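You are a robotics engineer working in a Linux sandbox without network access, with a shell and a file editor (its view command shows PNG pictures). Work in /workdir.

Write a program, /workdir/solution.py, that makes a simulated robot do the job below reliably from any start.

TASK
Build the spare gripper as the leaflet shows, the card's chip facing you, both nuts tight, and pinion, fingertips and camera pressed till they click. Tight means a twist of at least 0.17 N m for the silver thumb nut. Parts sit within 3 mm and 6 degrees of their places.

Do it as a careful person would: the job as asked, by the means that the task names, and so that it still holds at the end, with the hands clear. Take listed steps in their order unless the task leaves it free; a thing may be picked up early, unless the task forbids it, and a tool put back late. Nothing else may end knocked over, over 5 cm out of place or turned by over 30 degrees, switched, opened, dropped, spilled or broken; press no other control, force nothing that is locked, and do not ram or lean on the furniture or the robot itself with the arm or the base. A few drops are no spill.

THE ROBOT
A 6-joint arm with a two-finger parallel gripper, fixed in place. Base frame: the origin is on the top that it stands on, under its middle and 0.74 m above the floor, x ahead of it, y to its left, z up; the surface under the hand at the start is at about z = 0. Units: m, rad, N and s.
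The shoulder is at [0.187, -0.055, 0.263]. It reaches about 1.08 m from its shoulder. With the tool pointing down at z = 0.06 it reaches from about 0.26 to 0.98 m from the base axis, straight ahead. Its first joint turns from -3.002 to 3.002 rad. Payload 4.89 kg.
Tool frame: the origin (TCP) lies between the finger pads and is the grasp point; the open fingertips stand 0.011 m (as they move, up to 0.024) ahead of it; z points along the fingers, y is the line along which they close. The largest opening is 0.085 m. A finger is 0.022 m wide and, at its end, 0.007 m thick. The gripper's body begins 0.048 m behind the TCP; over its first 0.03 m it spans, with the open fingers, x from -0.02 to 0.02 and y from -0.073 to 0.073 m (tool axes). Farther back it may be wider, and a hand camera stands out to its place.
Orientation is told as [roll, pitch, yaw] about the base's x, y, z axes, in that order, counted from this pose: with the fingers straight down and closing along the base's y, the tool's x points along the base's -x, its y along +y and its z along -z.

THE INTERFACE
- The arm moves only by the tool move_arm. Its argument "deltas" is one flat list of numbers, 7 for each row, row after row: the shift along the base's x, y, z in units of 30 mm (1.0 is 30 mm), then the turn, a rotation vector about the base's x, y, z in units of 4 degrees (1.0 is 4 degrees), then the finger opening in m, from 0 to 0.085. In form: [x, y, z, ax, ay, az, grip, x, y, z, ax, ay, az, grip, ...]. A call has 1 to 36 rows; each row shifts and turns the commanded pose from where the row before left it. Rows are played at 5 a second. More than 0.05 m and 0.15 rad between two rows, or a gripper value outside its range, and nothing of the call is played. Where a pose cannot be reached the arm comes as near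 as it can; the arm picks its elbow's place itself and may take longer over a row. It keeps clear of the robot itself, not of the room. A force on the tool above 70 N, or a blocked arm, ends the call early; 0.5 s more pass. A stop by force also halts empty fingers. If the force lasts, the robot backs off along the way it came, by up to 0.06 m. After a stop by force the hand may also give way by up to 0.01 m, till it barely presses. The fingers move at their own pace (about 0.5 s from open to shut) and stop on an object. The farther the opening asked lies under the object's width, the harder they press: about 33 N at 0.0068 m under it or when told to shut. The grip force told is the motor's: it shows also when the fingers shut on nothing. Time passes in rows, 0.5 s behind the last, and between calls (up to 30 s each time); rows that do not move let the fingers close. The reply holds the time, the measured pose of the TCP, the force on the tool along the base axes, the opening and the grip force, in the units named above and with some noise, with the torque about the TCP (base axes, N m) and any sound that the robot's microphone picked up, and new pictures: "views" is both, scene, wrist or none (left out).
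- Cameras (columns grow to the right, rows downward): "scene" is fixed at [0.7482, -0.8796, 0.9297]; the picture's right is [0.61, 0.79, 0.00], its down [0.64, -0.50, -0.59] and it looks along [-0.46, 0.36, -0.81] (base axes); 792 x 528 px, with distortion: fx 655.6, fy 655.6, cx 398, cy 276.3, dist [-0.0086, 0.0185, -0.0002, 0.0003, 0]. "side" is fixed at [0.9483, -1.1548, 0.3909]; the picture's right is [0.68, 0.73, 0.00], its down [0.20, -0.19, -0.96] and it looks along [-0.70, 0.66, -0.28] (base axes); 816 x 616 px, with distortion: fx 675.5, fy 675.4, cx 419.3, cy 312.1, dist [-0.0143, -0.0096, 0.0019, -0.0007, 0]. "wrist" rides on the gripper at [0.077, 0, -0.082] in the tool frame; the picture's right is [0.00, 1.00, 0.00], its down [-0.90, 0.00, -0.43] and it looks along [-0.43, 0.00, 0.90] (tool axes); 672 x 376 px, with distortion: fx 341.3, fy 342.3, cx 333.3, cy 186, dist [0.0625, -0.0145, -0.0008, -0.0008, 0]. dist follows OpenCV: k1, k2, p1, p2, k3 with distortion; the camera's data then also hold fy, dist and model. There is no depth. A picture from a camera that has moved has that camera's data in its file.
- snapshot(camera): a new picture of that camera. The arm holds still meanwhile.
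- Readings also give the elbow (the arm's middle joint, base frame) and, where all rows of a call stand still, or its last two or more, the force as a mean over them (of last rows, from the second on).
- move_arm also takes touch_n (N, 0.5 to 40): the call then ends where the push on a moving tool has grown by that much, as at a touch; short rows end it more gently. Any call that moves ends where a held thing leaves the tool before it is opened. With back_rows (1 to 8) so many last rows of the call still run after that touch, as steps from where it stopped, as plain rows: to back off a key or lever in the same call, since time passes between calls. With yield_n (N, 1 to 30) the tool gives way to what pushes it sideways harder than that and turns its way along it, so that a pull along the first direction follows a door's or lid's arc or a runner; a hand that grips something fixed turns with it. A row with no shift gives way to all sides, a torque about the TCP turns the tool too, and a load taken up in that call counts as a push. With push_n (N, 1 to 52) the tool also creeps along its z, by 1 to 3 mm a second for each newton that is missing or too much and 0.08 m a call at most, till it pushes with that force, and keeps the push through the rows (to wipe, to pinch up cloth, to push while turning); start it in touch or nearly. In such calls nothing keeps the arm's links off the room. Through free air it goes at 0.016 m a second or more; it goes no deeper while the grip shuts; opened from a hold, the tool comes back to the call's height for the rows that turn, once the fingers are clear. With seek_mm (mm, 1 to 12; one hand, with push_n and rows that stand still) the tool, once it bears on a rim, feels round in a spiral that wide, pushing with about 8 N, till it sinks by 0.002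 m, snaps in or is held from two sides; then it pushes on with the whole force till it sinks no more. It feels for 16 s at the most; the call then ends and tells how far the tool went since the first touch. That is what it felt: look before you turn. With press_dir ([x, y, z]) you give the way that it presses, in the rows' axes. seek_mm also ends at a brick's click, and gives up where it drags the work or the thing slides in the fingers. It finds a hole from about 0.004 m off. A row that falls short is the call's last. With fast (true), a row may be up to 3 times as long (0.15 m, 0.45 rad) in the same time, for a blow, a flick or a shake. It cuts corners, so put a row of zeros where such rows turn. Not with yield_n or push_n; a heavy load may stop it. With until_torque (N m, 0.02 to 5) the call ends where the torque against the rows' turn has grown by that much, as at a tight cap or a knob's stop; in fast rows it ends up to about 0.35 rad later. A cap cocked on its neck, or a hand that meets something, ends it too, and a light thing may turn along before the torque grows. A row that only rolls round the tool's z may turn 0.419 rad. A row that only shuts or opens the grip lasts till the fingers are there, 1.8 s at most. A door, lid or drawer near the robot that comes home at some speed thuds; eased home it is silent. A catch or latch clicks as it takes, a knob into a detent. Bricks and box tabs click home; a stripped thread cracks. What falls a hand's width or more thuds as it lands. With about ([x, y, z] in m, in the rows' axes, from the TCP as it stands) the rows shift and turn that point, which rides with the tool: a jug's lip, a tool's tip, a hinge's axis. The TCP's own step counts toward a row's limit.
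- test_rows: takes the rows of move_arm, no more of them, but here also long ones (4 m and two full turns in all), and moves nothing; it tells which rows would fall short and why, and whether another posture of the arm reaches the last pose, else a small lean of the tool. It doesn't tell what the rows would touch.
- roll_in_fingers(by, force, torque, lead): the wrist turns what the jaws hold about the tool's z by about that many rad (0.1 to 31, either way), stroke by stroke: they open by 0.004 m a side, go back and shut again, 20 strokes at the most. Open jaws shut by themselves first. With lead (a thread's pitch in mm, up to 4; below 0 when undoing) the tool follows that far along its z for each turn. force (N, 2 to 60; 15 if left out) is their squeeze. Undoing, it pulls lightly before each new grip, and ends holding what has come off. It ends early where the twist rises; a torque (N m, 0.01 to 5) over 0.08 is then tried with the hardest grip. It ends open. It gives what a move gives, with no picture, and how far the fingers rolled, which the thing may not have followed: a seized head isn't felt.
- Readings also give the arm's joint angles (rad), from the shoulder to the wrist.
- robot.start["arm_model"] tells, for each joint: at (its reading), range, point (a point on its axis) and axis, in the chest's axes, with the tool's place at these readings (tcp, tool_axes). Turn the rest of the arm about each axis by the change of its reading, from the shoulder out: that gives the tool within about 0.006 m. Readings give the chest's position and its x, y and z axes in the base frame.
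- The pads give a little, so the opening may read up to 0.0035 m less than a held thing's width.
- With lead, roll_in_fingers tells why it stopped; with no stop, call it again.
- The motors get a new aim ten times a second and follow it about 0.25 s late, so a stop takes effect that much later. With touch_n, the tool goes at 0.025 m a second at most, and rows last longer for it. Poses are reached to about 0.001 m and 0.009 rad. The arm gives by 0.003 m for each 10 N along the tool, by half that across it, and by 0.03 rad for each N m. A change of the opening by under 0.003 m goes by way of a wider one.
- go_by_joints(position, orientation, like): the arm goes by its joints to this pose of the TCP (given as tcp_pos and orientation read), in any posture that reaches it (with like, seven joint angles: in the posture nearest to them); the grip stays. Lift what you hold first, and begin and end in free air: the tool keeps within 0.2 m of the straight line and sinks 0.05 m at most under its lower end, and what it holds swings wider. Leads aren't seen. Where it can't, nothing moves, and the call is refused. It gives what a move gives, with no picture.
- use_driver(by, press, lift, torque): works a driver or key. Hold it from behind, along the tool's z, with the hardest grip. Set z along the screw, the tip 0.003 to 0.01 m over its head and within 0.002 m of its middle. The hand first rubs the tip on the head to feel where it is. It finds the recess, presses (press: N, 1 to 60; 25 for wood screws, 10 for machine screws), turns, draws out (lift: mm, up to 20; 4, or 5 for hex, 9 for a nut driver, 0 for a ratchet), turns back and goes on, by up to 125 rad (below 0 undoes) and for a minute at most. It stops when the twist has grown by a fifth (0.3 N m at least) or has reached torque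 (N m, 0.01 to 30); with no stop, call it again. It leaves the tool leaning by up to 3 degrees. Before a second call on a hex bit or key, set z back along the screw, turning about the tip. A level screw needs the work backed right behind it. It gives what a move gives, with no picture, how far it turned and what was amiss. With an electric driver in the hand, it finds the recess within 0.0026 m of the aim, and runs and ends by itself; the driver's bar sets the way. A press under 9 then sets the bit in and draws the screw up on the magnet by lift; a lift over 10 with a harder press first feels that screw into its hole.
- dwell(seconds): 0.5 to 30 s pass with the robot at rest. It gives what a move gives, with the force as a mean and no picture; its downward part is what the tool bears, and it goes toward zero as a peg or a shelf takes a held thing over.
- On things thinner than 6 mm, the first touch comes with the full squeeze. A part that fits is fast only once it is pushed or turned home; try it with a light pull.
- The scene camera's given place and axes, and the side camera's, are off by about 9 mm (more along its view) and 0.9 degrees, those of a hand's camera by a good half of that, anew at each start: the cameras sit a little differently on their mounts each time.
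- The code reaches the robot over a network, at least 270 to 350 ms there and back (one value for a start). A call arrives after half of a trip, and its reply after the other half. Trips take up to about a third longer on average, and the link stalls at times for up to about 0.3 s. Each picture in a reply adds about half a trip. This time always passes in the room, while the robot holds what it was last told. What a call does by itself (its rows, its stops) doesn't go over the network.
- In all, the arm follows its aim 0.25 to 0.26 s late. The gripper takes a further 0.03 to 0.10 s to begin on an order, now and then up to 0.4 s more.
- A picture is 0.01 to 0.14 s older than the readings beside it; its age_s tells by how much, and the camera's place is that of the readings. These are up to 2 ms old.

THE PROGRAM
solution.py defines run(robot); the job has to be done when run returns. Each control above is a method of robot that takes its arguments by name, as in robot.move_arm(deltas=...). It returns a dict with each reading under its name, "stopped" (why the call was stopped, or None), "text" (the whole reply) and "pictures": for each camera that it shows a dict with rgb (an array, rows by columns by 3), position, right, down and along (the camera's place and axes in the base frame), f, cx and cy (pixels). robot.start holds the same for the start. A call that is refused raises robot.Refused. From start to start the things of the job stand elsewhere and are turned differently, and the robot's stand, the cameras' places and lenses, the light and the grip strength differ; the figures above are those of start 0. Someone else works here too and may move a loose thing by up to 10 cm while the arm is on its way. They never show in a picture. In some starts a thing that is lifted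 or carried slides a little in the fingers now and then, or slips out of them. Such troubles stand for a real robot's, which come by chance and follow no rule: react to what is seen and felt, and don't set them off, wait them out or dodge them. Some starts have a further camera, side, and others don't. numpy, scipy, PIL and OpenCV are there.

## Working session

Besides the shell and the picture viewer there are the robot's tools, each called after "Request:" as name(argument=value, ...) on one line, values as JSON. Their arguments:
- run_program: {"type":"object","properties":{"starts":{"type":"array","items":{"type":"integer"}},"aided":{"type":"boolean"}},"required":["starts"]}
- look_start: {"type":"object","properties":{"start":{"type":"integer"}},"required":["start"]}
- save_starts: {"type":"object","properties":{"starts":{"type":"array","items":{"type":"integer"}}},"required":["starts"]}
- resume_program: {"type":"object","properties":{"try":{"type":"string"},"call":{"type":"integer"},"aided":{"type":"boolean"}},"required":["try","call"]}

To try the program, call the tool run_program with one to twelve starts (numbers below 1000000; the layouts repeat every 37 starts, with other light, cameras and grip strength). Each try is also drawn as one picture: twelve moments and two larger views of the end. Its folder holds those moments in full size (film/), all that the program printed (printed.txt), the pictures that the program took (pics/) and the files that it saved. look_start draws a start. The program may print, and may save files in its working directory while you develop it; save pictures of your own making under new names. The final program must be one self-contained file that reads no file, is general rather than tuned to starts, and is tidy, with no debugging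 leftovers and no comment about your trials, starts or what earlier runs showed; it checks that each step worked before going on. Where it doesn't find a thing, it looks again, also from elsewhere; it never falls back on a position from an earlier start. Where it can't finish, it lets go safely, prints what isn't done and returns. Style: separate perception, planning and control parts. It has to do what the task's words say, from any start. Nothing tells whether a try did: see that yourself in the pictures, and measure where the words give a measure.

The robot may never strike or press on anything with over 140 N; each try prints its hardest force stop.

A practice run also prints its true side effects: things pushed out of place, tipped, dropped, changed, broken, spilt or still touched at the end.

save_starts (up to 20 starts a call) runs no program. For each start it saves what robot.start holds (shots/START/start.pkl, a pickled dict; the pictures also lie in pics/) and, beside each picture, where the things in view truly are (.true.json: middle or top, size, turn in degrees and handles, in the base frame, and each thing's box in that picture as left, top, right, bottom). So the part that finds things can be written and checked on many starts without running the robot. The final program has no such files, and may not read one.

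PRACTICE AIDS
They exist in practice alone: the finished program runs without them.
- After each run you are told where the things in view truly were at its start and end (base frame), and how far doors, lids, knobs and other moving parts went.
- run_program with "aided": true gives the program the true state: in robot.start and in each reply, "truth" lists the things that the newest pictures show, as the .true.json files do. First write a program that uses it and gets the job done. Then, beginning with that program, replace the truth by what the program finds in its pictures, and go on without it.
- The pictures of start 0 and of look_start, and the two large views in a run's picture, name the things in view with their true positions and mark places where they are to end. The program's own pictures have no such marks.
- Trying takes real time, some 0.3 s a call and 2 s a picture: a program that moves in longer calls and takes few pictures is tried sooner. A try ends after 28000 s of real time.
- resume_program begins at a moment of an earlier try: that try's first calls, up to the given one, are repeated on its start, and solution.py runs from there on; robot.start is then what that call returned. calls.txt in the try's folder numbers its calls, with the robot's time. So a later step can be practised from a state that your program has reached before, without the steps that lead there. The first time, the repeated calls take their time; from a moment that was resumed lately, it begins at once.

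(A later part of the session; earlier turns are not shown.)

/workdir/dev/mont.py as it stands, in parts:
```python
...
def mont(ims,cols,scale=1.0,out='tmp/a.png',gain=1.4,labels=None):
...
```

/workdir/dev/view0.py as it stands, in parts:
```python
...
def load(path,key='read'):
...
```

```bash
cd /workdir; cat dev/view0.py; cat dev/env.py; cat dev/mont.py; cat dev/base.py; cat dev/util.py; cat tmp/h.py
```

```text
# development version of the picture class and the edge fitter
MOUNT = np.eye(4)
MOUNT[:3,:3]=Rotation.from_euler('xyz',[-25.49,0,90],degrees=True).as_matrix(); MOUNT[:3,3]=(0.07685,0,-0.08105)
class Pic:
    def __init__(s,c,read=None):
        s.c=c; s.rgb=c['rgb']; s.h,s.w=s.rgb.shape[:2]
        s.img=cv2.GaussianBlur(np.sqrt(s.rgb.astype(np.float32)+4)*20,(0,0),0.6)
        s.img=cv2.GaussianBlur(s.rgb.astype(np.float32),(0,0),0.6)
        T=np.eye(4); T[:3,:3]=Rotation.from_matrix(np.array([c['right'],c['down'],c['along']]).T).as_matrix(); T[:3,3]=c['position']
        s.given=T
        if read is not None:
            s.tool=np.eye(4); s.tool[:3,:3]=Rotation.from_euler('xyz',read['orientation']).as_matrix()@FINGERS_DOWN[:3,:3]; s.tool[:3,3]=read['tcp_pos']
        s.cam=T
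        s.k=np.array(c['dist'],float)
        s.mask=np.ones((s.h,s.w),np.uint8)
    def project_local(s,P):
        x=P[...,0]/P[...,2]; y=P[...,1]/P[...,2]; r=np.minimum(x*x+y*y,2.5); k1,k2,p1,p2,k3=s.k
        g=1+r*(k1+r*(k2+r*k3))
        return np.stack([s.c['f']*(x*g+2*p1*x*y+p2*(r+2*x*x))+s.c['cx'], s.c['fy']*(y*g+p1*(r+2*y*y)+2*p2*x*y)+s.c['cy']],-1)
    def project(s,P): return s.project_local(apply(inverse(s.cam),P))
    def ray(s,uv):
        K=np.array([[s.c['f'],0,s.c['cx']],[0,s.c['fy'],s.c['cy']],[0,0,1]])
        n=cv2.undistortPoints(np.array(uv,float).reshape(-1,1,2),K,s.k).reshape(-1,2)
        return np.c_[n,np.ones(len(n))]@s.cam[:3,:3].T
    def on_plane(s,uv,z=0):
        d=s.ray(uv); p=s.cam[:3,3]; return p+d*((z-p[2])/d[:,2])[:,None]
    def sample(s,uv):
        uv=uv.astype(np.float32); sh=uv.shape[:-1]
        uv=uv.reshape(sh[0],-1,2)
        return cv2.remap(s.img,uv[...,0],uv[...,1],cv2.INTER_CUBIC,borderMode=cv2.BORDER_REPLICATE).reshape(sh+(3,))
def visible(pic,shape,T,others=()):
    eye=apply(inverse(T),pic.cam[:3,3])
    P,t=shape.edges(eye)
    W=apply(T,P); L=apply(inverse(pic.cam),W)
    uv=pic.project_local(L)
    ok=(L[:,2]>0.03)&(uv[:,0]>4)&(uv[:,0]<pic.w-5)&(uv[:,1]>4)&(uv[:,1]<pic.h-5)
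    idx=np.nonzero(ok)[0]
    idx=idx[pic.mask[uv[idx,1].astype(int),uv[idx,0].astype(int)]>0]
    if len(idx): idx=idx[~shape.hides(P[idx],eye)]
    for s2,T2 in others:
        if len(idx): idx=idx[~s2.hides(apply(inverse(T2),W[idx]),apply(inverse(T2),pic.cam[:3,3]))]
    d=pic.project(apply(T,P[idx]+t[idx]*1e-3))-uv[idx]
    good=norm(d)>0.25*1e-3*341/L[idx,2]
    idx=idx[good]; d=unit(d[good])
    return idx,uv[idx],np.c_[-d[:,1],d[:,0]]
def measure(pic,uv,n,R,floor=2.0):
    if len(uv)==0: return np.zeros(0),np.zeros(0)
    o=np.arange(-R-1,R+1.01,0.5); t=np.c_[n[:,1],-n[:,0]]
    pr=sum(pic.sample(uv[:,None]+o[None,:,None]*n[:,None]+k*t[:,None]) for k in(-1,0,1))/3
    g=norm(pr[:,2:]-pr[:,:-2])/np.sqrt(3); o=o[1:-1]
    pk=(g[:,1:-1]>=g[:,:-2])&(g[:,1:-1]>g[:,2:])&(g[:,1:-1]>floor)
    sc=pk*np.sqrt(g[:,1:-1])*np.exp(-0.5*(o[1:-1]/(0.6*R))**2)
    j=sc.argmax(1)+1; i=np.arange(len(j))
    a,b,c=g[i,j-1],g[i,j],g[i,j+1]
    off=o[j]+0.5*np.clip(0.5*(a-c)/np.minimum(a-2*b+c,-1e-6),-0.5,0.5)
    return off,np.where(sc.max(1)>0,b/(b+5),0)
def draw(pic,items,scale=3,crop=None,gain=1.5,gamma=1.0):
    im=pic.rgb if gamma==1 else (255*(pic.rgb/255.)**gamma).astype(np.uint8)
    im=cv2.resize(cv2.convertScaleAbs(im,alpha=gain),None,fx=scale,fy=scale,interpolation=cv2.INTER_CUBIC)
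    al=[]
    for sh,T in items:
        idx,uv,n=visible(pic,sh,T); al.append(uv)
        for p in uv: cv2.circle(im,tuple(((p+0.5)*scale*4-2).astype(int)),4,(255,0,255),-1,cv2.LINE_AA,2)
    if crop:
        al=np.vstack(al)
        if len(al)==0: return im[:10,:10]
        lo=np.maximum((al.min(0)-crop)*scale,0).astype(int); hi=((al.max(0)+crop)*scale).astype(int); im=im[lo[1]:hi[1],lo[0]:hi[0]]
    return im
def load(path,key='read'):
    import pickle
    out=[]
    for d in pickle.load(open(path,'rb')):
        if 'wrist' not in d['pictures']: out.append(None); continue
        p=Pic(d['pictures']['wrist'],d.get('read')); p.tag=d['tag']
        m=p.mask; cv2.fillPoly(m,[np.array([[60,376],[160,258],[205,258],[212,300],[175,376]]),np.array([[612,376],[510,258],[460,258],[452,300],[490,376]])],0)
        out.append(p)
    return out
def tri(pics,uvs):
    A=np.zeros((3,3));b=np.zeros(3)
    for c,uv in zip(pics,uvs):
        d=unit(c.ray([uv])[0]); M=np.eye(3)-np.outer(d,d); A+=M; b+=M@c.cam[:3,3]
    return np.linalg.solve(A,b)
import sys,pickle; sys.path.insert(0,'/workdir/dev')
for f in ['src/10_geometry.py','src/20_shape.py','dev/view0.py']: exec(open('/workdir/'+f).read())
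from mont import mont
np.set_printoptions(precision=4,suppress=True,linewidth=170)
exec(open('/workdir/dev/fitdims.py').read())
import pickle,cv2,numpy as np,sys
def mont(ims,cols,scale=1.0,out='tmp/a.png',gain=1.4,labels=None):
    ims=[cv2.resize(cv2.convertScaleAbs(np.ascontiguousarray(i[:,:,::-1]),alpha=gain),None,fx=scale,fy=scale,interpolation=cv2.INTER_CUBIC if scale>1 else cv2.INTER_AREA) for i in ims]
    h=max(i.shape[0] for i in ims); w=max(i.shape[1] for i in ims)
    ims=[np.pad(i,((0,h-i.shape[0]),(0,w-i.shape[1]),(0,0))) for i in ims]
    if labels:
        for i,l in zip(ims,labels): cv2.putText(i,str(l),(4,18),0,0.6,(0,255,255),2)
    while len(ims)%cols: ims.append(np.zeros_like(ims[0]))
    cv2.imwrite(out,np.vstack([np.hstack(ims[i:i+cols]) for i in range(0,len(ims),cols)]))
import numpy as np, cv2, pickle, time
from scipy.spatial.transform import Rotation as Rot

R0 = np.diag([-1.0, 1.0, -1.0])
def rz(a): return Rot.from_rotvec([0,0,a]).as_matrix()
def ry(a): return Rot.from_rotvec([0,a,0]).as_matrix()
def rx(a): return Rot.from_rotvec([a,0,0]).as_matrix()
def tool_R(o): return Rot.from_euler('xyz', o).as_matrix() @ R0
def down(yaw, pitch=0.0): return rz(yaw) @ ry(pitch) @ R0

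class Arm:
    def __init__(s, robot):
        s.robot=robot; s.r=robot.start
        s.p=np.array(s.r['tcp_pos']); s.R=tool_R(s.r['orientation']); s.grip=0.085
        s.log=[]
    def pose(s): return np.array(s.r['tcp_pos']), tool_R(s.r['orientation'])
    def go(s,p,R=None,grip=None,step=0.04,still=0,**kw):
        p=np.array(p,float); R=s.R if R is None else R
        g=s.grip if grip is None else grip
        dp=p-s.p; w=Rot.from_matrix(R@s.R.T).as_rotvec()
        n=max(1,int(np.ceil(max(np.linalg.norm(dp)/step,np.linalg.norm(w)/0.14))))
        rows=[list(dp/n/0.03)+list(np.degrees(w/n)/4)+[g]]*n+[[0]*6+[g]]*still
        while rows:
            s.r=s.robot.move_arm(deltas=[float(x) for r in rows[:36] for x in r],**kw); rows=rows[36:]
            if s.r['stopped']: print('stopped',s.r['stopped']); break
        s.grip=g
        if s.r['stopped']: s.p,s.R=s.pose()
        else: s.p,s.R=p,R
        return s.r
    def snap(s,tag='',cam='wrist'):
        r=s.robot.snapshot(camera=cam)
        d={k:v for k,v in r.items()}
        d['tag']=tag; s.log.append(d)
        return r
    def save(s,name='log.pkl'):
        pickle.dump(s.log,open(name,'wb'))
    def look_at(s,target,R,dist,**kw):
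        c=np.array([0.077,0,-0.082]); a=np.array([-0.43,0,0.903])
        p=np.array(target)-R@(c+a*dist)
        return s.go(p,R,**kw)
def tools(a,robot):
    def show(tag,r=None):
        r=r or a.r
        ex=[l[:150] for l in r['text'].split('\n') if l.split(':')[0] not in('time','tcp_pos','orientation','force','moment','opening','finger_force','joint angles','elbow','chest position','chest axes','mean force') and not l.startswith('joints allow')]
        print(tag,'t',r['time'],np.round(np.array(r['tcp_pos'])*1000,1),np.round(np.array(r['orientation'])*1000),'F',r.get('mean force',r['force']),'M',r['moment'],'op',r['opening'],r['finger_force'],ex)
    def rel(dp,w=(0,0,0),still=1,n=1,grip=None,**kw):
        if grip is not None: a.grip=grip
        a.r=robot.move_arm(deltas=[float(x) for x in (list(np.array(dp)/0.03/n)+list(np.degrees(w)/4/n)+[a.grip])*n+([0]*6+[a.grip])*still],**kw); return a.r
    def pic(tag): a.snap(tag); a.log[-1]['read']={k:v for k,v in a.r.items() if k not in('pictures','truth')}
    return show,rel,pic
exec(open('dev/env.py').read())
he=np.load('tmp/he0.npy')
P=load('runs/005_start0/log.pkl'); Q=load('runs/004_start0/log.pkl')
D=dict(px=100,py=140,pz=6.3,bx=40,by=60,bd=9,bz=10,f0=-62,f1=68,fy=50,fz0=24,fz=31.6,kx=56,ky0=20,ky1=96,kz0=31,dz=61.5,
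 ex1=42,ey0=25,ey1=45,ez0=48,ro=33,ri=27,rz=42.5,sx=56,sw=18,sl=32,siw=9,sil=21,sz=51,cx=-55,cw=11,cl=48,ciw=3.5,cil=38,cz=46,
 sty=30,std=6,stz=92,piy=87,pd=5,piz=71,rpx=32,rpy=35.3,rby=42,rbw=6,rbl=24,rbz=64.5,rlx=26.5,rlw=3,rly0=50,rly1=78,rlz=64.5)
def make(d,layout=None):
    g=type('d',(),d); S=[box(0,0,g.px,g.py,0,g.pz,'s'),box((g.f0+g.f1)/2,0,g.f1-g.f0,g.fy,g.fz0,g.fz,'k'),cylinder(0,0,g.ro,g.fz,g.rz,'k'),
      box(g.sx,0,g.sw,g.sl,g.fz,g.sz,'k'),box(g.cx,0,g.cw,g.cl,g.fz,g.cz,'k')]
    for s in(-1,1):
        S+=[box(0,s*(g.ky0+g.ky1)/2,g.kx,g.ky1-g.ky0,g.kz0,g.dz,'k'),box(s*(g.ex1+20)/2,s*(g.ey0+g.ey1)/2,g.ex1-20,g.ey1-g.ey0,g.ez0,g.dz,'k'),
          cylinder(0,s*g.sty,g.std,g.dz,g.stz,'s'),cylinder(0,s*g.piy,g.pd,g.dz,g.piz,'s'),cylinder(s*g.rpx,s*g.rpy,g.pd,g.dz,g.piz,'s'),
          box(0,s*g.rby,g.rbl,g.rbw,g.dz,g.rbz,'k')]
        for t in(-1,1): S+=[cylinder(t*g.bx,s*g.by,g.bd,g.pz,g.bz,'s'),box(t*g.rlx,s*(g.rly0+g.rly1)/2,g.rlw,g.rly1-g.rly0,g.dz,g.rlz,'k')]
    return Shape(S,[circle(0,0,g.ri,g.rz),rectangle(g.sx,0,g.siw,g.sil,g.sz),rectangle(g.cx,0,g.ciw,g.cil,g.cz)],2.0,layout)
pics=P[:11]+Q[16:]+[P[i] for i in (14,29,30,32,35)]
if __name__=='__main__':
  d,Ts,he=fit_dims(make,D,[[0.2705,-0.49,0]],pics,he=he,fit_he=True,rs=(6,5,4,3,2,2,1.5))
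  np.save('tmp/he1.npy',he); pickle.dump((d,Ts),open('tmp/house.pkl','wb'))
  sh=make(d)
  mont([draw(p,[(sh,Ts[0])],2.6,10,1.3,0.7) for p in (P[5],P[9])],1,gain=1)
```

```bash
cd /workdir; cat dev/fitdims.py; cat tmp/p.py; cat dev/ex6.py; cat solution.py | tail -30; ls runs; ls start0/pics
```

```text
def fit_dims(make,dims,insts,pics,free=None,he=None,rs=(6,4,3,2,2,1.5),fit_he=False,maxd=0.3,others=(),floor=2.0,fixpose=False,z=0.0):
    """insts: list of [x,y,yaw]; returns dims, insts"""
    keys=[k for k in dims if free is None or k in free]
    x=np.r_[[dims[k] for k in keys],np.array(insts).ravel()*1000,he[:6]*1000]
    x0=x.copy(); nk=len(keys)
    def un(x): return dict(dims,**dict(zip(keys,x[:nk]))),[upright(a/1000,b/1000,z,c/1000) for a,b,c in x[nk:-6].reshape(-1,3)],pose(x[-6:-3]/1000,x[-3:]/1000)
    for R in rs:
        d,Ts,E=un(x); sh=make(d); obs=[]
        for p in pics:
            p.cam=p.given@E
            for k,T in enumerate(Ts):
                if norm(T[:3,3]-p.cam[:3,3])>maxd: continue
                idx,uv,n=visible(p,sh,T,others)
                if len(idx)<15: continue
                off,w=measure(p,uv,n,R,floor)
                obs.append((p,k,idx,uv+off[:,None]*n,n,w))
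        cache={}
        def res(x):
            d,Ts,E=un(x); key=tuple(x[:nk])
            if key not in cache: cache[key]=make(d,layout=sh.layout)
            s=cache[key]; out=[]
            for p,k,idx,q,n,w in obs:
                M=inverse(p.given@E)@Ts[k]
                out.append(w*((p.project_local(apply(M,s.edges(inverse(M)[:3,3])[0][idx]))-q)*n).sum(1))
            return np.concatenate(out)
        r=res(x); J=np.zeros((len(r),len(x)))
        for j in range(len(x)):
            if j>=len(x)-6 and not fit_he: continue
            y=x.copy(); y[j]+=0.02; J[:,j]=(res(y)-r)/0.02
        dx=np.zeros(len(x)); lam=np.r_[np.full(nk,0.3),np.full(len(x)-nk,1e-4)]
        for it in range(8):
            e=r+J@dx; W=1/(1+(e/(R/6))**2)
            dx=-np.linalg.solve(J.T@(J*W[:,None])+np.diag(lam),J.T@(W*r))
        x=x+dx
    info=np.sqrt(np.diag(np.linalg.inv(J.T@(J*W[:,None])+np.diag(lam)*1e-3)))*0.3
    d,Ts,E=un(x)
    print('median',np.median(abs(e[r!=0])),'n',len(r),' '.join(f'{k}={d[k]:.2f}'+('?' if s>0.15 else '') for k,s in zip(keys,info)))
    print(x[nk:-6].reshape(-1,3), x[-6:])
    return d,Ts,x[-6:]/1000
exec(open('dev/env.py').read())
he=np.load('tmp/he1.npy')
P=load('runs/005_start0/log.pkl')[:39]; Q=load('runs/004_start0/log.pkl')[16:]
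pics=P+Q
E=pose(he[:3],he[3:])
for p in pics: p.cam=p.given@E
def G(f):
    def make(d,layout=None):
        S,O=f(type('d',(),d)); return Shape(S,O,1.0,layout)
    return make
def best_views(sh,T,k=3):
    sc=[len(visible(p,sh,T)[0])/norm(p.cam[:3,3]-T[:3,3]) for p in pics]
    return [pics[i] for i in np.argsort(sc)[::-1][:k]]
out=[]
def go(name,f,D,insts,k=2,rs=(6,4,3,2,2,1.5),scale=4,z=0.0,**kw):
    print(name); make=G(f)
    d,Ts,_=fit_dims(make,D,insts,pics,he=he,rs=rs,maxd=0.24,z=z,**kw); sh=make(d)
    for p in best_views(sh,Ts[0],k): out.append(draw(p,[(sh,Ts[0])],scale,8,1.2,0.7))
    return d,Ts
def run(robot):
    a=Arm(robot); show,rel,pic=tools(a,robot)
    R=down(0,np.radians(25.5))
    a.go([0.42,-0.3,0.32]); 
    for x,y in [(0.40,-0.16),(0.40,-0.38),(0.40,-0.60),(0.40,-0.82),(0.20,-0.78),(0.20,-0.52),(0.20,-0.27)]:
        a.go(np.array([x,y,0.33])-R@[0.077,0,-0.081],R,still=1,step=0.048); 
        if 'short' in a.r['text']: show('short')
        pic('survey')
    a.save()
    def snap(s,tag='',cam='wrist'):
        r=s.robot.snapshot(camera=cam)
        d={k:v for k,v in r.items()}
        d['tag']=tag; s.log.append(d)
        return r
    def save(s,name='log.pkl'):
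        pickle.dump(s.log,open(name,'wb'))
    def look_at(s,target,R,dist,**kw):
        c=np.array([0.077,0,-0.082]); a=np.array([-0.43,0,0.903])
        p=np.array(target)-R@(c+a*dist)
        return s.go(p,R,**kw)
def tools(a,robot):
    def show(tag,r=None):
        r=r or a.r
        ex=[l[:150] for l in r['text'].split('\n') if l.split(':')[0] not in('time','tcp_pos','orientation','force','moment','opening','finger_force','joint angles','elbow','chest position','chest axes','mean force') and not l.startswith('joints allow')]
        print(tag,'t',r['time'],np.round(np.array(r['tcp_pos'])*1000,1),np.round(np.array(r['orientation'])*1000),'F',r.get('mean force',r['force']),'M',r['moment'],'op',r['opening'],r['finger_force'],ex)
    def rel(dp,w=(0,0,0),still=1,n=1,grip=None,**kw):
        if grip is not None: a.grip=grip
        a.r=robot.move_arm(deltas=[float(x) for x in (list(np.array(dp)/0.03/n)+list(np.degrees(w)/4/n)+[a.grip])*n+([0]*6+[a.grip])*still],**kw); return a.r
    def pic(tag): a.snap(tag); a.log[-1]['read']={k:v for k,v in a.r.items() if k not in('pictures','truth')}
    return show,rel,pic
def run(robot):
    a=Arm(robot); show,rel,pic=tools(a,robot)
    R=down(0,np.radians(25.5))
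    a.go([0.42,-0.3,0.32]); 
    for x,y in [(0.40,-0.16),(0.40,-0.38),(0.40,-0.60),(0.40,-0.82),(0.20,-0.78),(0.20,-0.52),(0.20,-0.27)]:
        a.go(np.array([x,y,0.33])-R@[0.077,0,-0.081],R,still=1,step=0.048); 
        if 'short' in a.r['text']: show('short')
        pic('survey')
    a.save()
003_start4
004_start0
005_start0
006_start0
007_start0
008_start0
009_start1
009_start12
009_start13
009_start2
009_start3
009_start4
009_start5
009_start8
000_scene.json
000_scene.png
000_side.json
000_side.png
000_wrist.json
000_wrist.png
```

View /workdir/start0/pics/000_scene.png

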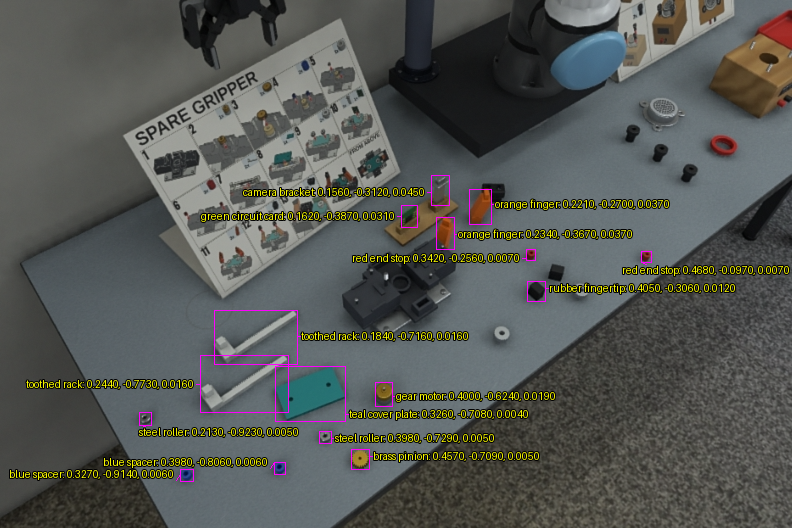

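```bash
cd /workdir; cat > tmp/a.py <<'E'
exec(open('dev/env.py').read())
P=load('runs/009_start1/log.pkl')+load('runs/009_start4/log.pkl')[:5]
mont([p.rgb for p in P],3,0.9,gain=1.2)
Q=load('runs/004_start0/log.pkl')
print([ (i,q.tag) for i,q in enumerate(Q) if q])
mont([p.rgb for p in Q[:16] if p],4,0.7,out='tmp/b.png',gain=1.2,labels=list(range(16)))
E
python3 tmp/a.py
```

```text
[(0, 'all'), (1, 'leaf'), (2, 'leaf'), (3, 'leaf'), (4, 'leaf'), (5, 'leaf'), (6, 'leaf'), (7, 'leaf'), (8, 'leaf'), (9, 'leaf'), (10, 'leaf'), (11, 'leaf'), (12, 'leaf'), (13, 'leaf'), (14, 'leaf'), (15, 'leaf'), (16, 'house'), (17, 'house'), (18, 'house'), (19, 'house'), (20, 'house'), (21, 'house'), (22, 'house')]
```

View /workdir/tmp/a.png

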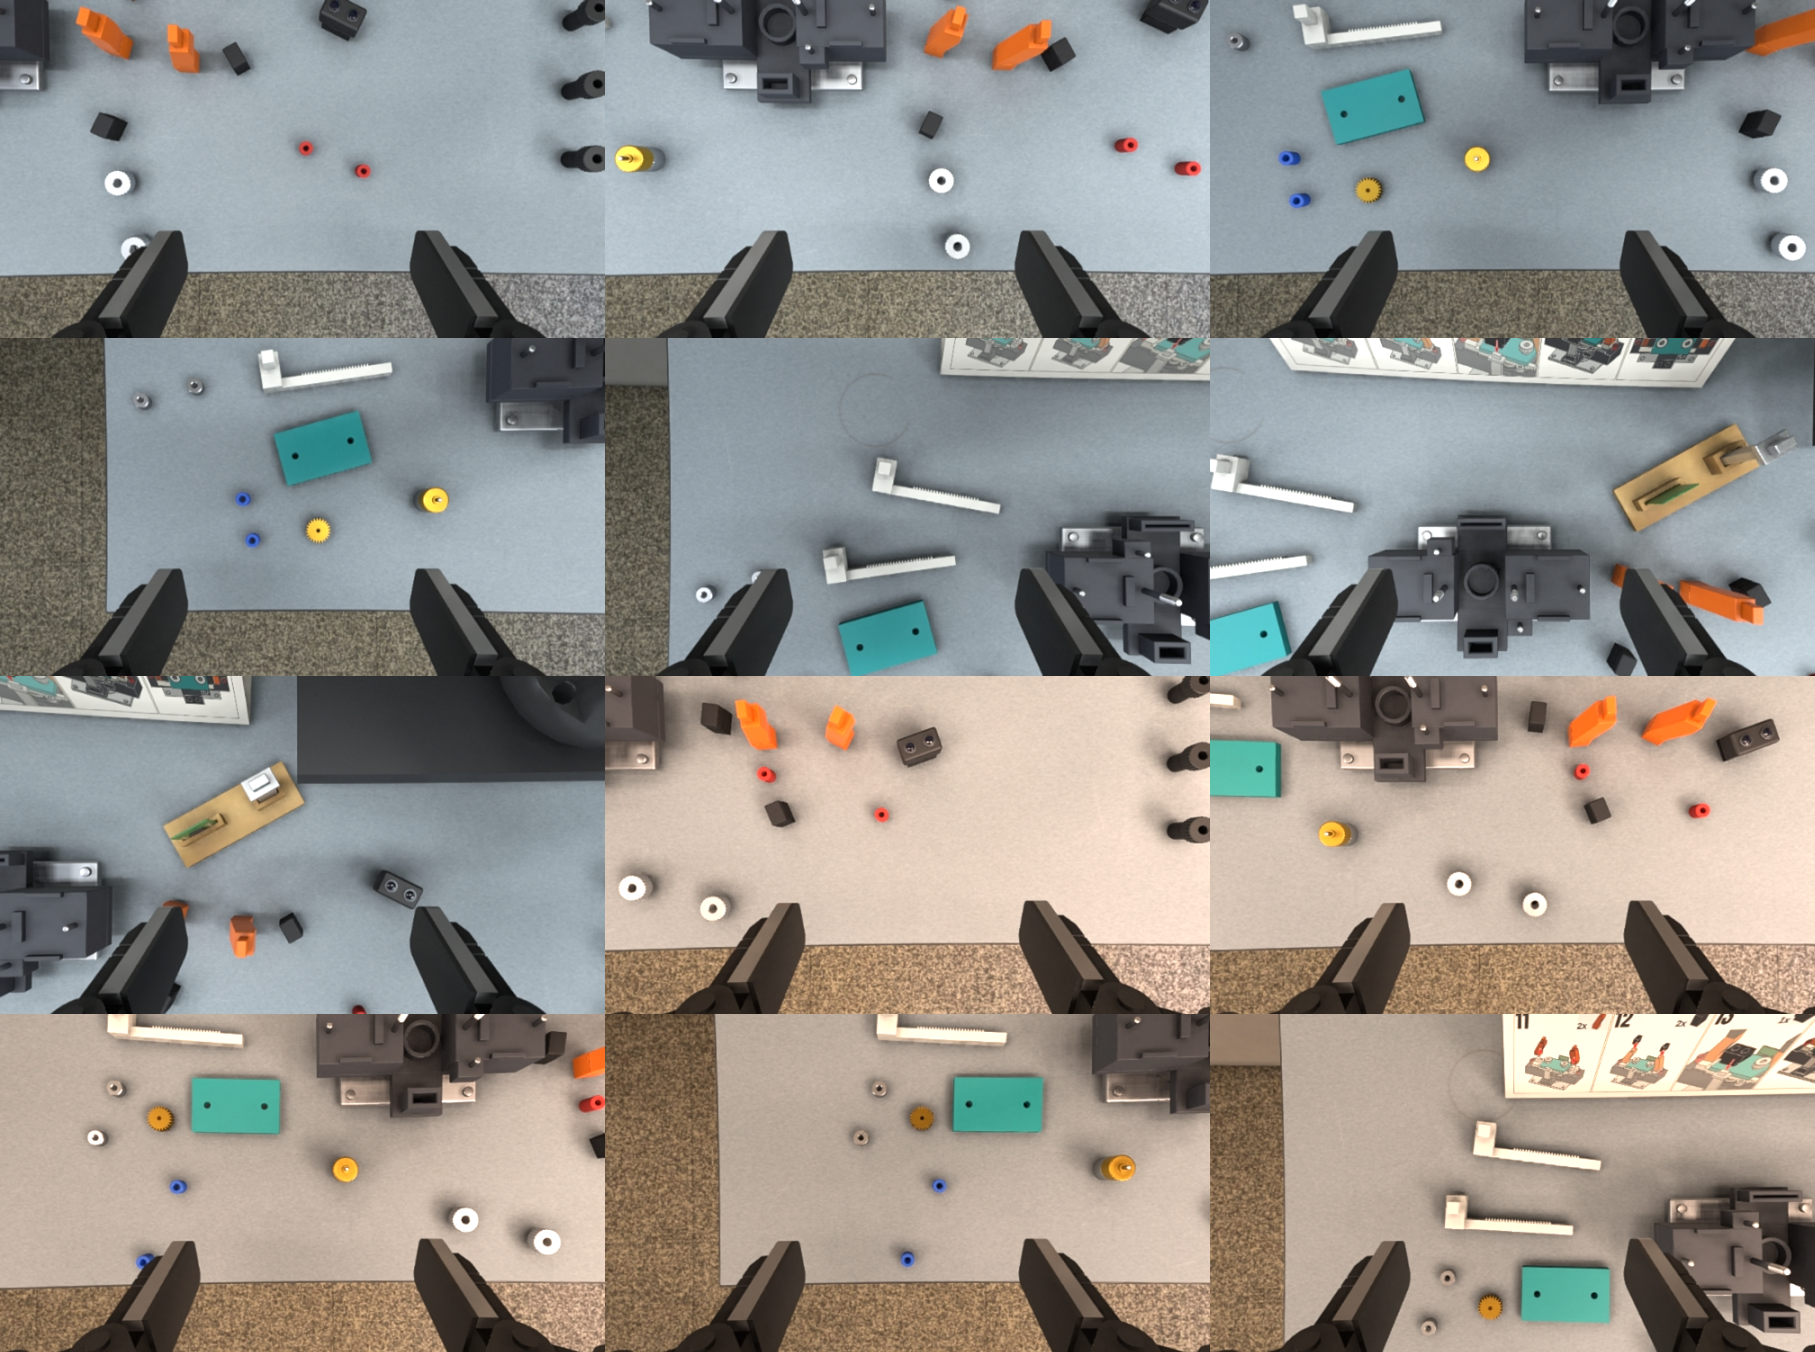

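View /workdir/tmp/b.png

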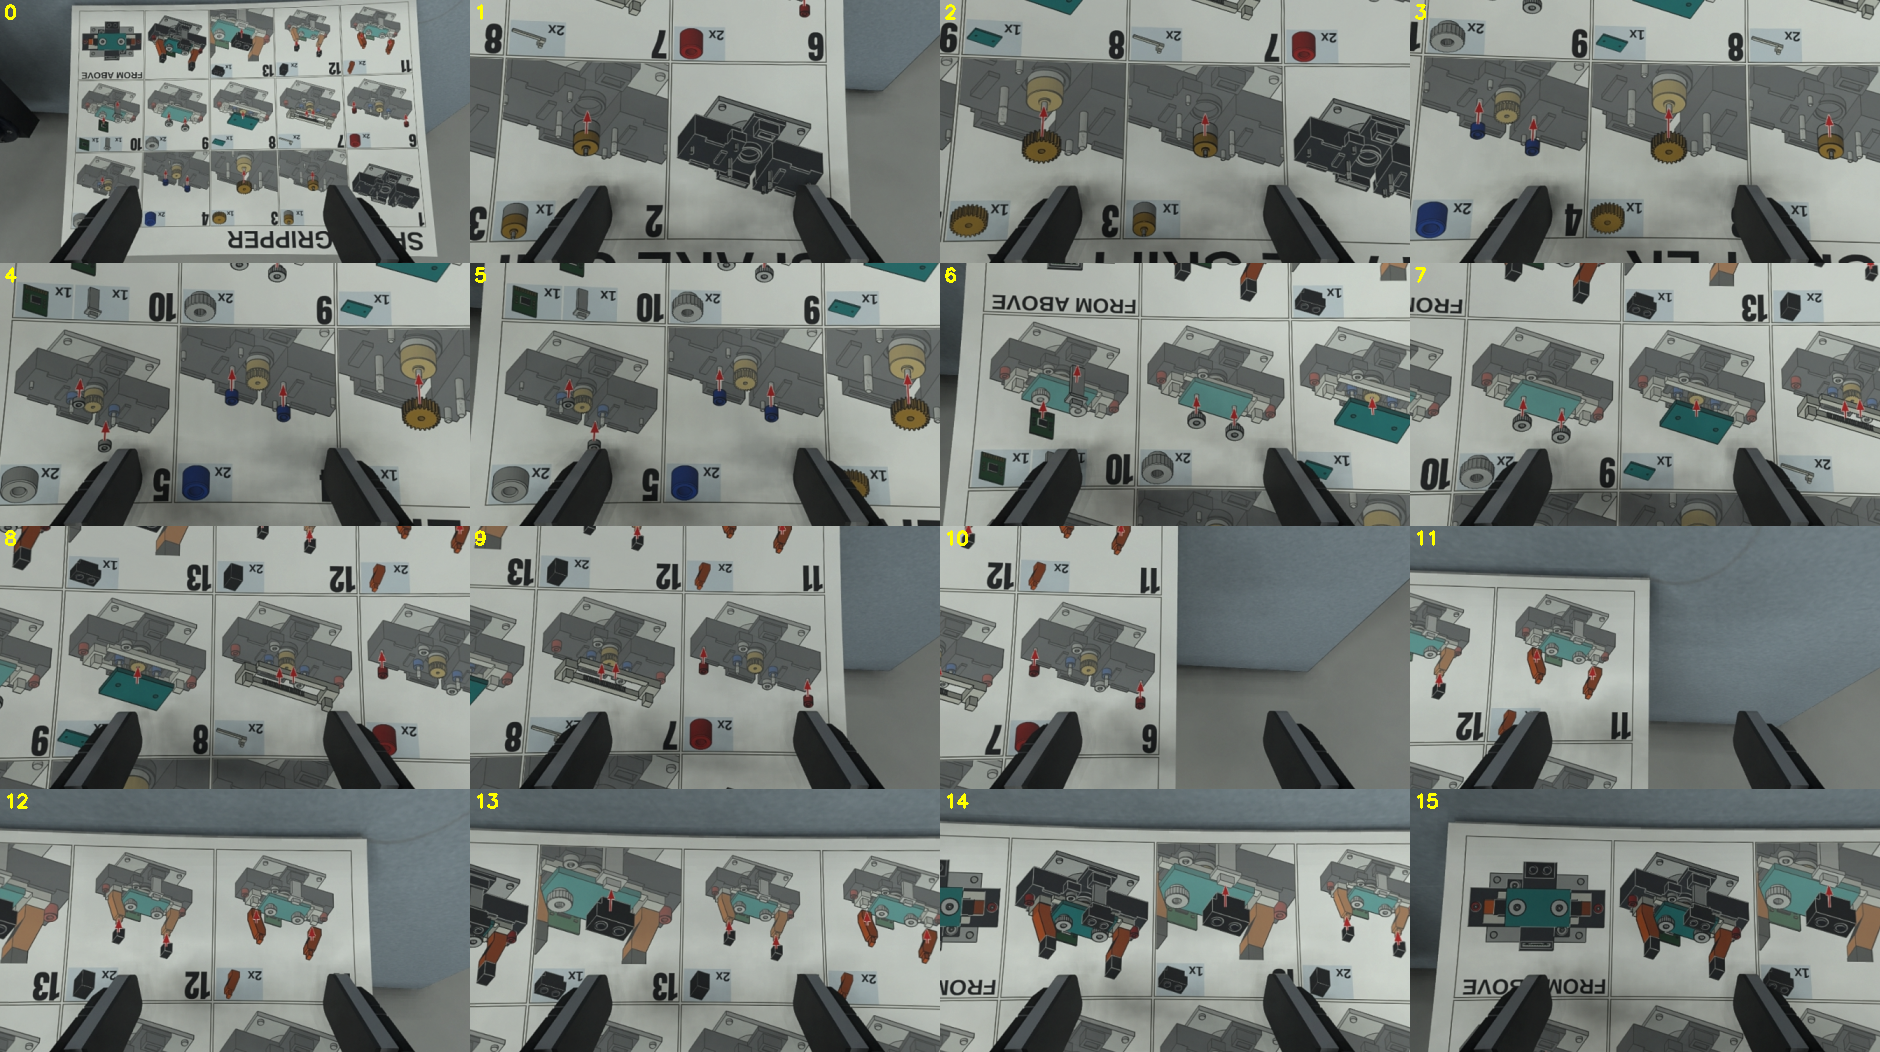

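```bash
cd /workdir; cat > tmp/a.py <<'E'
exec(open('dev/env.py').read())
Q=load('runs/004_start0/log.pkl')
a=Q[15].rgb[70:260,70:310][::-1,::-1]
b=Q[14].rgb[70:280,90:320][::-1,::-1]
c=Q[8].rgb[70:290,260:480][::-1,::-1]
d=Q[13].rgb[70:280,80:320][::-1,::-1]
mont([a,b,c,d],2,3.8,gain=1.5)
E
python3 tmp/a.py
```

```text
(no output)
```

View /workdir/tmp/a.png

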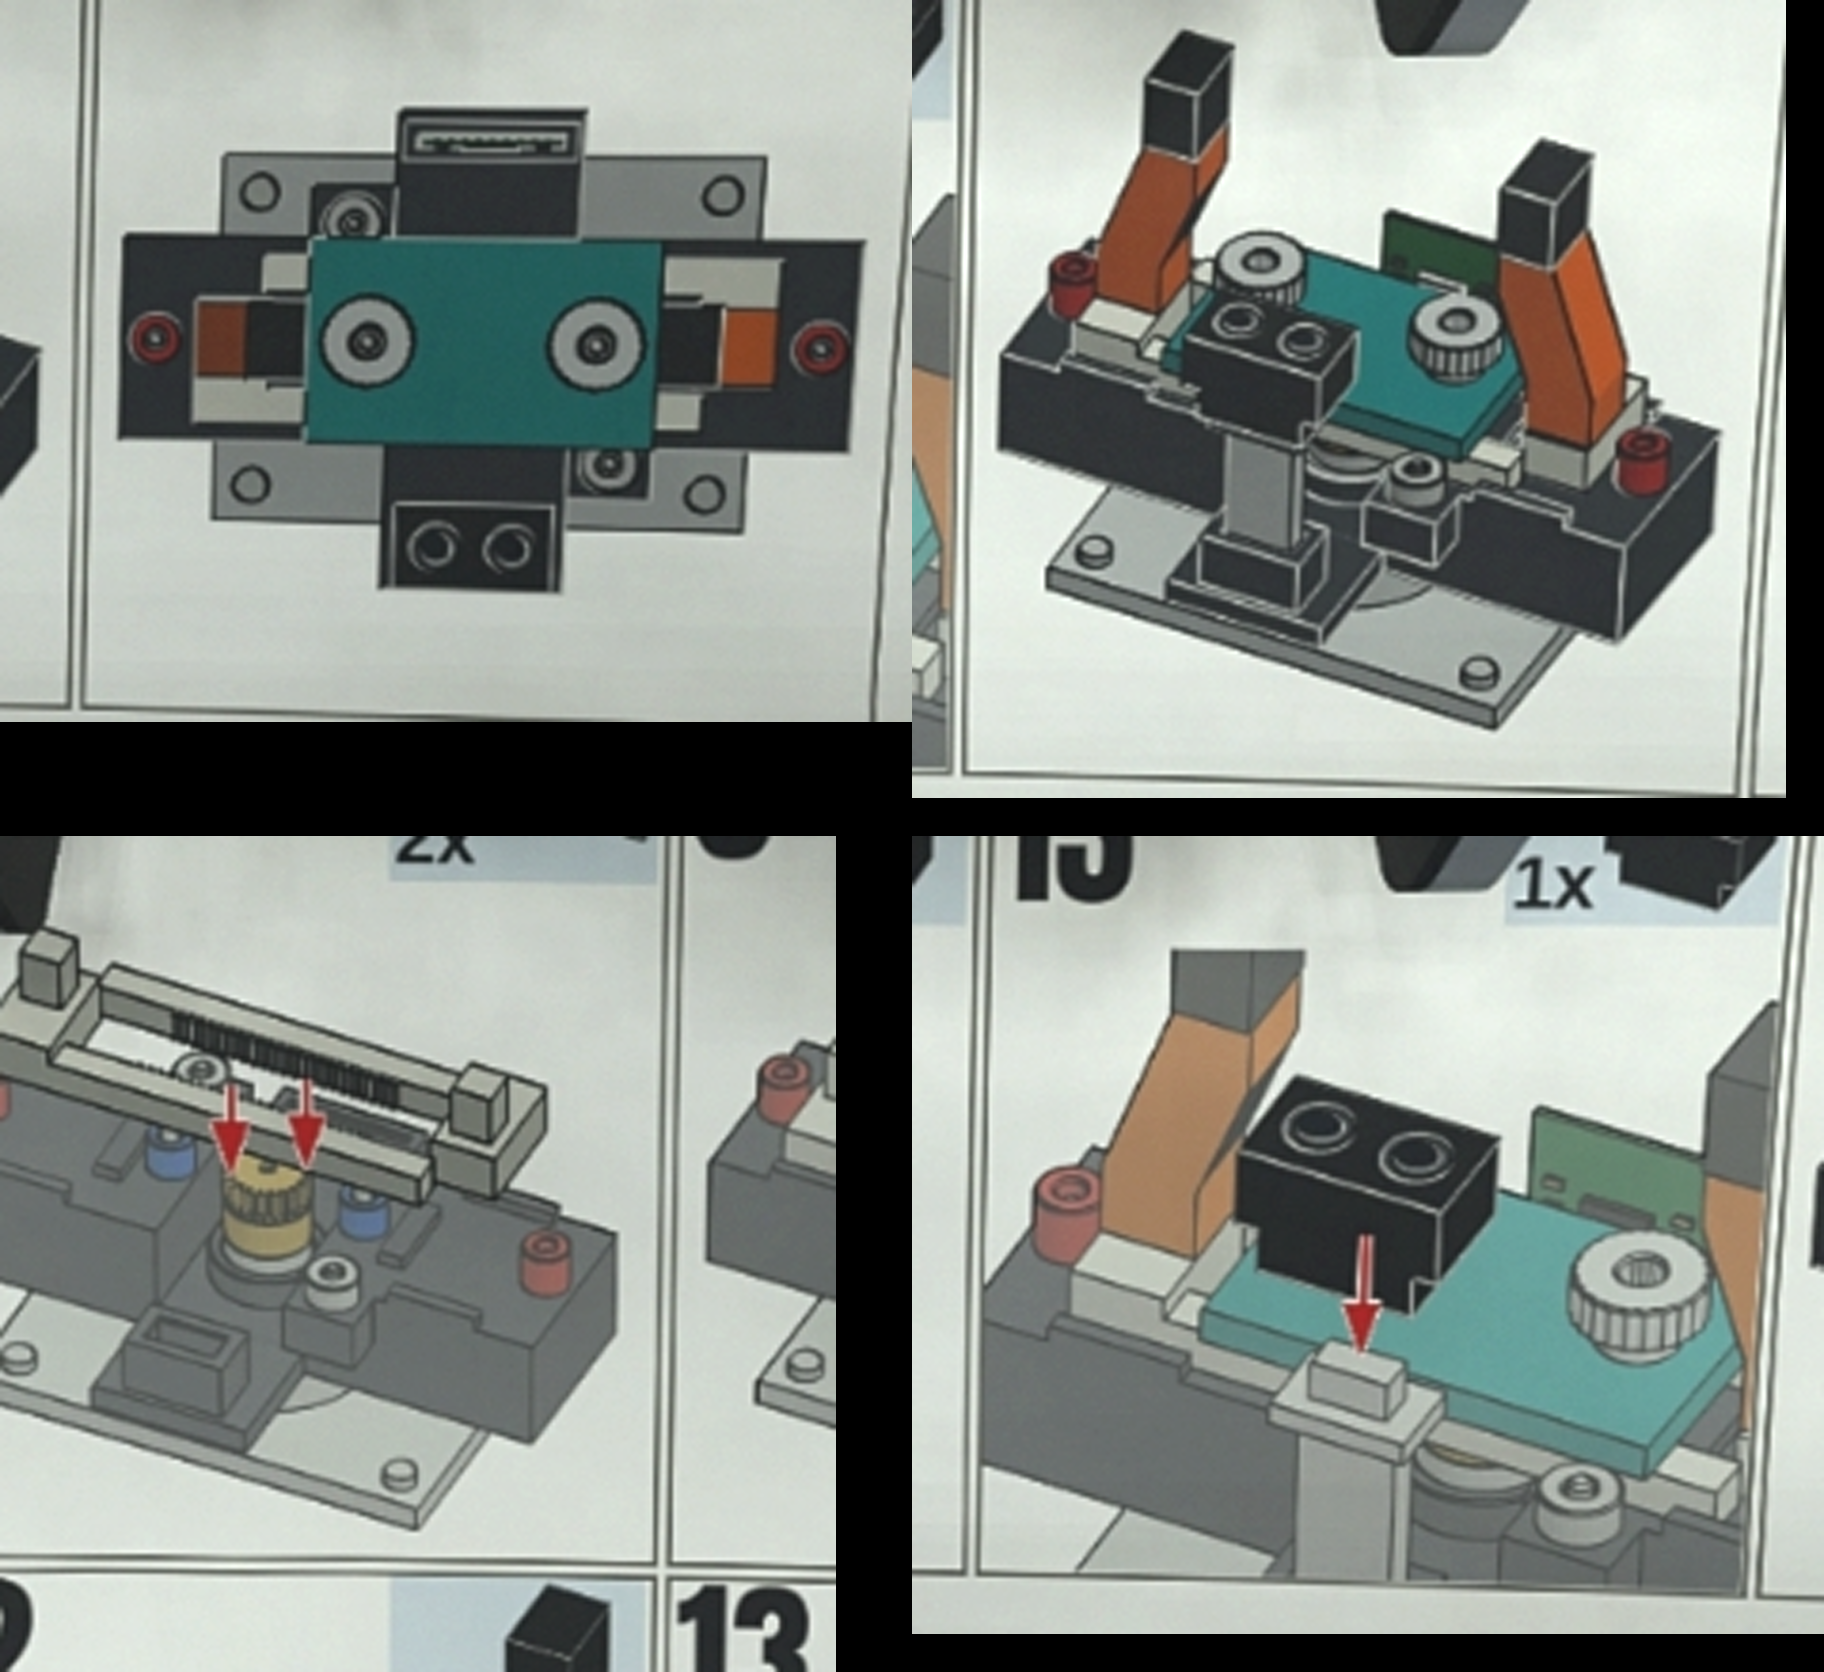

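```bash
cd /workdir; python3 - <<'E'
import json,glob,collections
d=json.load(open('shots/1/pics/000_scene.true.json')) if glob.glob('shots/1/pics/000_scene.true.json') else None
print(glob.glob('shots/1/**/*',recursive=True))
print(json.dumps(d)[:900])
zs=collections.defaultdict(set)
for s in range(40):
    for f in glob.glob(f'shots/{s}/pics/*scene.true.json'):
        d=json.load(open(f)); L=d if isinstance(d,list) else d.get('things',d)
        for t in L: zs[t['name']].add((t.get('middle') or t.get('top'))[2])
print(dict(zs))
import pickle
s=pickle.load(open('shots/1/start.pkl','rb')); print(s.keys()); print(s['text']); print({k:(v if k!='rgb' else v.shape) for k,v in s['pictures']['wrist'].items()}); print(s['arm_model'])
E
cat runs/006_start0/printed.txt | head -60
```

```text
['shots/1/start.pkl', 'shots/1/pics', 'shots/1/pics/000_wrist.true.json', 'shots/1/pics/000_scene.png', 'shots/1/pics/000_side.true.json', 'shots/1/pics/000_wrist.json', 'shots/1/pics/000_scene.json', 'shots/1/pics/000_scene.true.json', 'shots/1/pics/000_wrist.png', 'shots/1/pics/000_side.json', 'shots/1/pics/000_side.png']
{"time_s": 0.0, "things": [{"name": "gear motor", "centre": [0.391, -0.633, 0.019], "size": [0.025, 0.025, 0.037], "yaw": 86.0, "tilt": 0, "foot_top_z": [0.0, 0.037], "box": [325, 311, 341, 327]}, {"name": "teal cover plate", "centre": [0.337, -0.741, 0.004], "size": [0.092, 0.056, 0.008], "yaw": 105.0, "tilt": 0, "foot_top_z": [0.0, 0.008], "box": [233, 273, 297, 326]}, {"name": "blue spacer", "centre": [0.432, -0.815, 0.006], "size": [0.014, 0.014, 0.012], "yaw": 85.0, "tilt": 0, "foot_top_z": [0.0, 0.012], "box": [224, 358, 234, 367]}, {"name": "steel roller", "centre": [0.273, -0.874, 0.005], "size": [0.016, 0.016, 0.009], "yaw": 120.0, "tilt": 0, "foot_top_z": [0.0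, 0.009], "box": [178, 270, 189, 281]}, {"name": "red end stop", "centre": [0.378, -0.152, 0.007], "size": [0.014, 0.014, 0.014], "yaw": 86.0, "tilt": 0, "foot_top_z": [0.0, 0.014], "box": [602, 264, 612, 270]}, {"name": "
dwell t 7.5 [0.4006, -0.6195, 0.1506] [-0.002, 0.004, -1.569] F [-0.4, -0.1, -0.9] [0.09, -0.09, 0.12] M [-0.02, 0.0, 0.04] op 0.0401 0.1 | None | []
dwell t 8.8 [0.4006, -0.6195, 0.1506] [-0.002, 0.004, -1.569] F [-0.1, -0.3, 0.0] [0.29, -0.18, -0.03] M [0.02, -0.01, 0.02] op 0.0401 0.0 | None | []
dwell t 10.3 [0.4006, -0.6195, 0.1506] [-0.002, 0.004, -1.569] F [1.1, 0.3, -0.1] [-0.05, 0.04, -0.15] M [-0.02, 0.01, 0.02] op 0.0401 0.0 | None | []
   err [-0.9  0.8 -0.7] [-4.  -2.  -1.8]
   err [ 0.  -0.2  0.7] [ 3.   5.  -1.8]
   err [ 0.7 -0.9 -0.3] [-4.  -2.   6.2]
   err [ 0.9 -0.6  0.1] [-4.  -2.   6.2]
   err [-0.1 -0.2  0.1] [ 4.  -7.  -1.8]
   err [ 0.2  0.1 -0.1] [ 2.   5.  -1.8]
   err [0.2 0.  0.2] [-3.  -2.  -1.8]
closed t 21.9 [0.4005, -0.6238, 0.0361] [-0.002, 0.003, -1.569] F [-0.5, 0.7, 0.6] [-0.18, 0.11, 0.44] M [0.01, 0.0, 0.0] op 0.0243 33.2 | None | []
lifted t 23.9 [0.4, -0.6237, 0.1492] [-0.002, 0.003, -1.569] F [-0.1, -0.3, -1.3] None M [0.02, -0.01, 0.01] op 0.0243 33.1 | None | []
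   err [-0.8 -2.3 -1.4] [-3.  -2.  -1.8]
   err [-0.3  0.9  0.4] [ 3.   5.  -1.8]
   err [0.6 0.2 0.8] [-4.  -2.   7.2]
   err [ 0.4  0.4 -0.2] [-4.  -2.  -1.8]
stopped stopped in row 5: the force on the tool changed by as much as was asked; the commanded pose now lies on the row's line, as far along as the tool got
touch t 33.8 [0.2705, -0.4909, 0.0785] [-0.002, 0.004, -1.569] F [0.7, 0.3, -0.5] None M [0.0, -0.03, 0.01] op 0.0243 32.9 | stopped in row 5: the force on the tool changed by as much as was asked; the commanded pose now lies on the row's line, as far along as the tool got | ["stopped in row 5: the force on the tool changed by as much as was asked; the commanded pose now lies on the row's line, as far along as the tool got"]
push t 36.0 [0.2702, -0.4904, 0.07] [0.002, -0.003, -1.569] F [-1.3, 4.2, 7.8] [0.19, 3.78, 4.91] M [0.18, -0.02, -0.02] op 0.0243 32.9 | None | []
open t 38.2 [0.2701, -0.4904, 0.07] [0.0, -0.005, -1.569] F [0.3, -0.2, 0.2] [-0.15, 0.35, 0.33] M [-0.01, 0.01, 0.02] op 0.0348 0.0 | None | []
up t 39.7 [0.2711, -0.4909, 0.1479] [0.002, -0.007, -1.569] F [-0.2, 0.0, -0.9] None M [-0.01, 0.01, -0.03] op 0.0348 0.2 | None | []
   err [0.1 2.2 4.2] [ 5.   0.  -1.8]
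   err [-0.3  0.1 -0.9] [ 5.   0.  -1.8]
   err [-0.3 -0.9  0.2] [-7.  -0.  -1.8]
   err [-0.1 -0.8  0.4] [-7.  -2.  -1.8]
   err [ 0.4 -0.6  0.6] [ 5.  -0.   6.2]
   err [ 0.1  0.4 -0.9] [-0.   7.  -1.8]
   err [-0.1  0.3  0.2] [ 0.  -5.  -1.8]
closed t 53.3 [0.4569, -0.7091, 0.0243] [-0.005, 0.0, -1.569] F [-0.6, -0.1, 0.2] [0.03, -0.04, 0.23] M [-0.04, -0.01, -0.03] op 0.0225 32.9 | None | []
lifted t 55.4 [0.4553, -0.7084, 0.149] [-0.005, 0.0, -1.569] F [0.2, -0.7, 0.2] None M [0.0, -0.02, -0.03] op 0.0225 33.2 | None | []
   err [-0.5 -1.8 -0.5] [ 2.  -5.  -1.8]
   err [-0.6  0.6  0.1] [-5.  -0.  -1.8]
   err [0.7 1.  0.6] [ 2.  -0.   3.2]
   err [ 0.3  0.1 -0.5] [ 2.  -0.   3.2]
stopped stopped in row 9: the force on the tool changed by as much as was asked; the commanded pose now lies on the row's line, as far along as the tool got
touch t 66.5 [0.2695, -0.4898, 0.0883] [0.0, -0.002, -1.574] F [1.1, -1.2, -1.5] None M [0.0, -0.04, -0.01] op 0.0225 32.7 | stopped in row 9: the force on the tool changed by as much as was asked; the commanded pose now lies on the row's line, as far along as the tool got | ['heard: snap', "stopped in row 9: the force on the tool changed by as much as was asked; the commanded pose now lies on the row's line, as far along as the tool got"]
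push t 68.7 [0.2699, -0.4915, 0.085] [0.0, -0.005, -1.574] F [-0.2, 5.4, 29.5] [-1.09, 4.31, 22.93] M [0.12, 0.05, -0.02] op 0.0225 33.0 | None | []
open t 71.5 [0.27, -0.4915, 0.0855] [0.0, -0.007, -1.574] F [0.5, -1.0, -0.1] [-0.2, 0.23, 0.67] M [0.02, 0.03, 0.01] op 0.0347 0.0 | None | ['heard: pop']
up t 72.7 [0.2706, -0.4878, 0.1367] [0.0, 0.0, -1.574] F [0.8, 0.1, -0.1] None M [0.04, -0.03, -0.03] op 0.0347 0.1 | None | []
   err [-0.2 -1.8 13.3] [-2.   4.  -5.8]
   err [0.6 0.  0.4] [ 5.  -2.   3.2]
   err [0.8 0.2 0.6] [-7.  -4.   3.2]
   err [ 0.3 -0.1 -0.2] [-7.  -4.   3.2]
   err [ 0.1  0.  -0.4] [-2.   3.  -5.8]
   err [ 0.1 -0.5  0. ] [ 5.  -2.   4.2]
   err [-0.4  0.5 -0.1] [-2.   4.  -4.8]
closed t 86.6 [0.3985, -0.8066, 0.0292] [0.004, 0.002, -1.566] F [-0.6, -0.1, 0.5] [-0.03, -0.09, 0.54] M [0.0, -0.01, 0.0] op 0.0137 33.2 | None | []
lifted t 88.7 [0.3976, -0.8053, 0.1489] [0.004, 0.002, -1.566] F [0.0, -0.5, 0.4] None M [-0.01, 0.03, -0.01] op 0.0137 32.8 | None | []
   err [-0.9 -0.7  1.9] [-2.   4.  -4.8]
   err [ 0.1  0.3 -0.1] [ 5.  -2.   3.2]
   err [ 0.   0.5 -0.1] [-2.   4.   3.2]
touch t 98.8 [0.2695, -0.5208, 0.0913] [0.004, 0.002, -1.574] F [-0.8, 0.2, 0.3] None M [-0.01, 0.01, 0.0] op 0.0137 32.7 | None | []
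open t 100.1 [0.2695, -0.5207, 0.0912] [0.004, 0.002, -1.566] F [-0.4, 0.2, 0.0] [0.11, -0.07, -0.17] M [0.01, -0.03, -0.01] op 0.0215 0.0 | None | []Traceback (most recent call last):
  File "<stdin>", line 9, in <module>
TypeError: 'NoneType' object is not subscriptable
```

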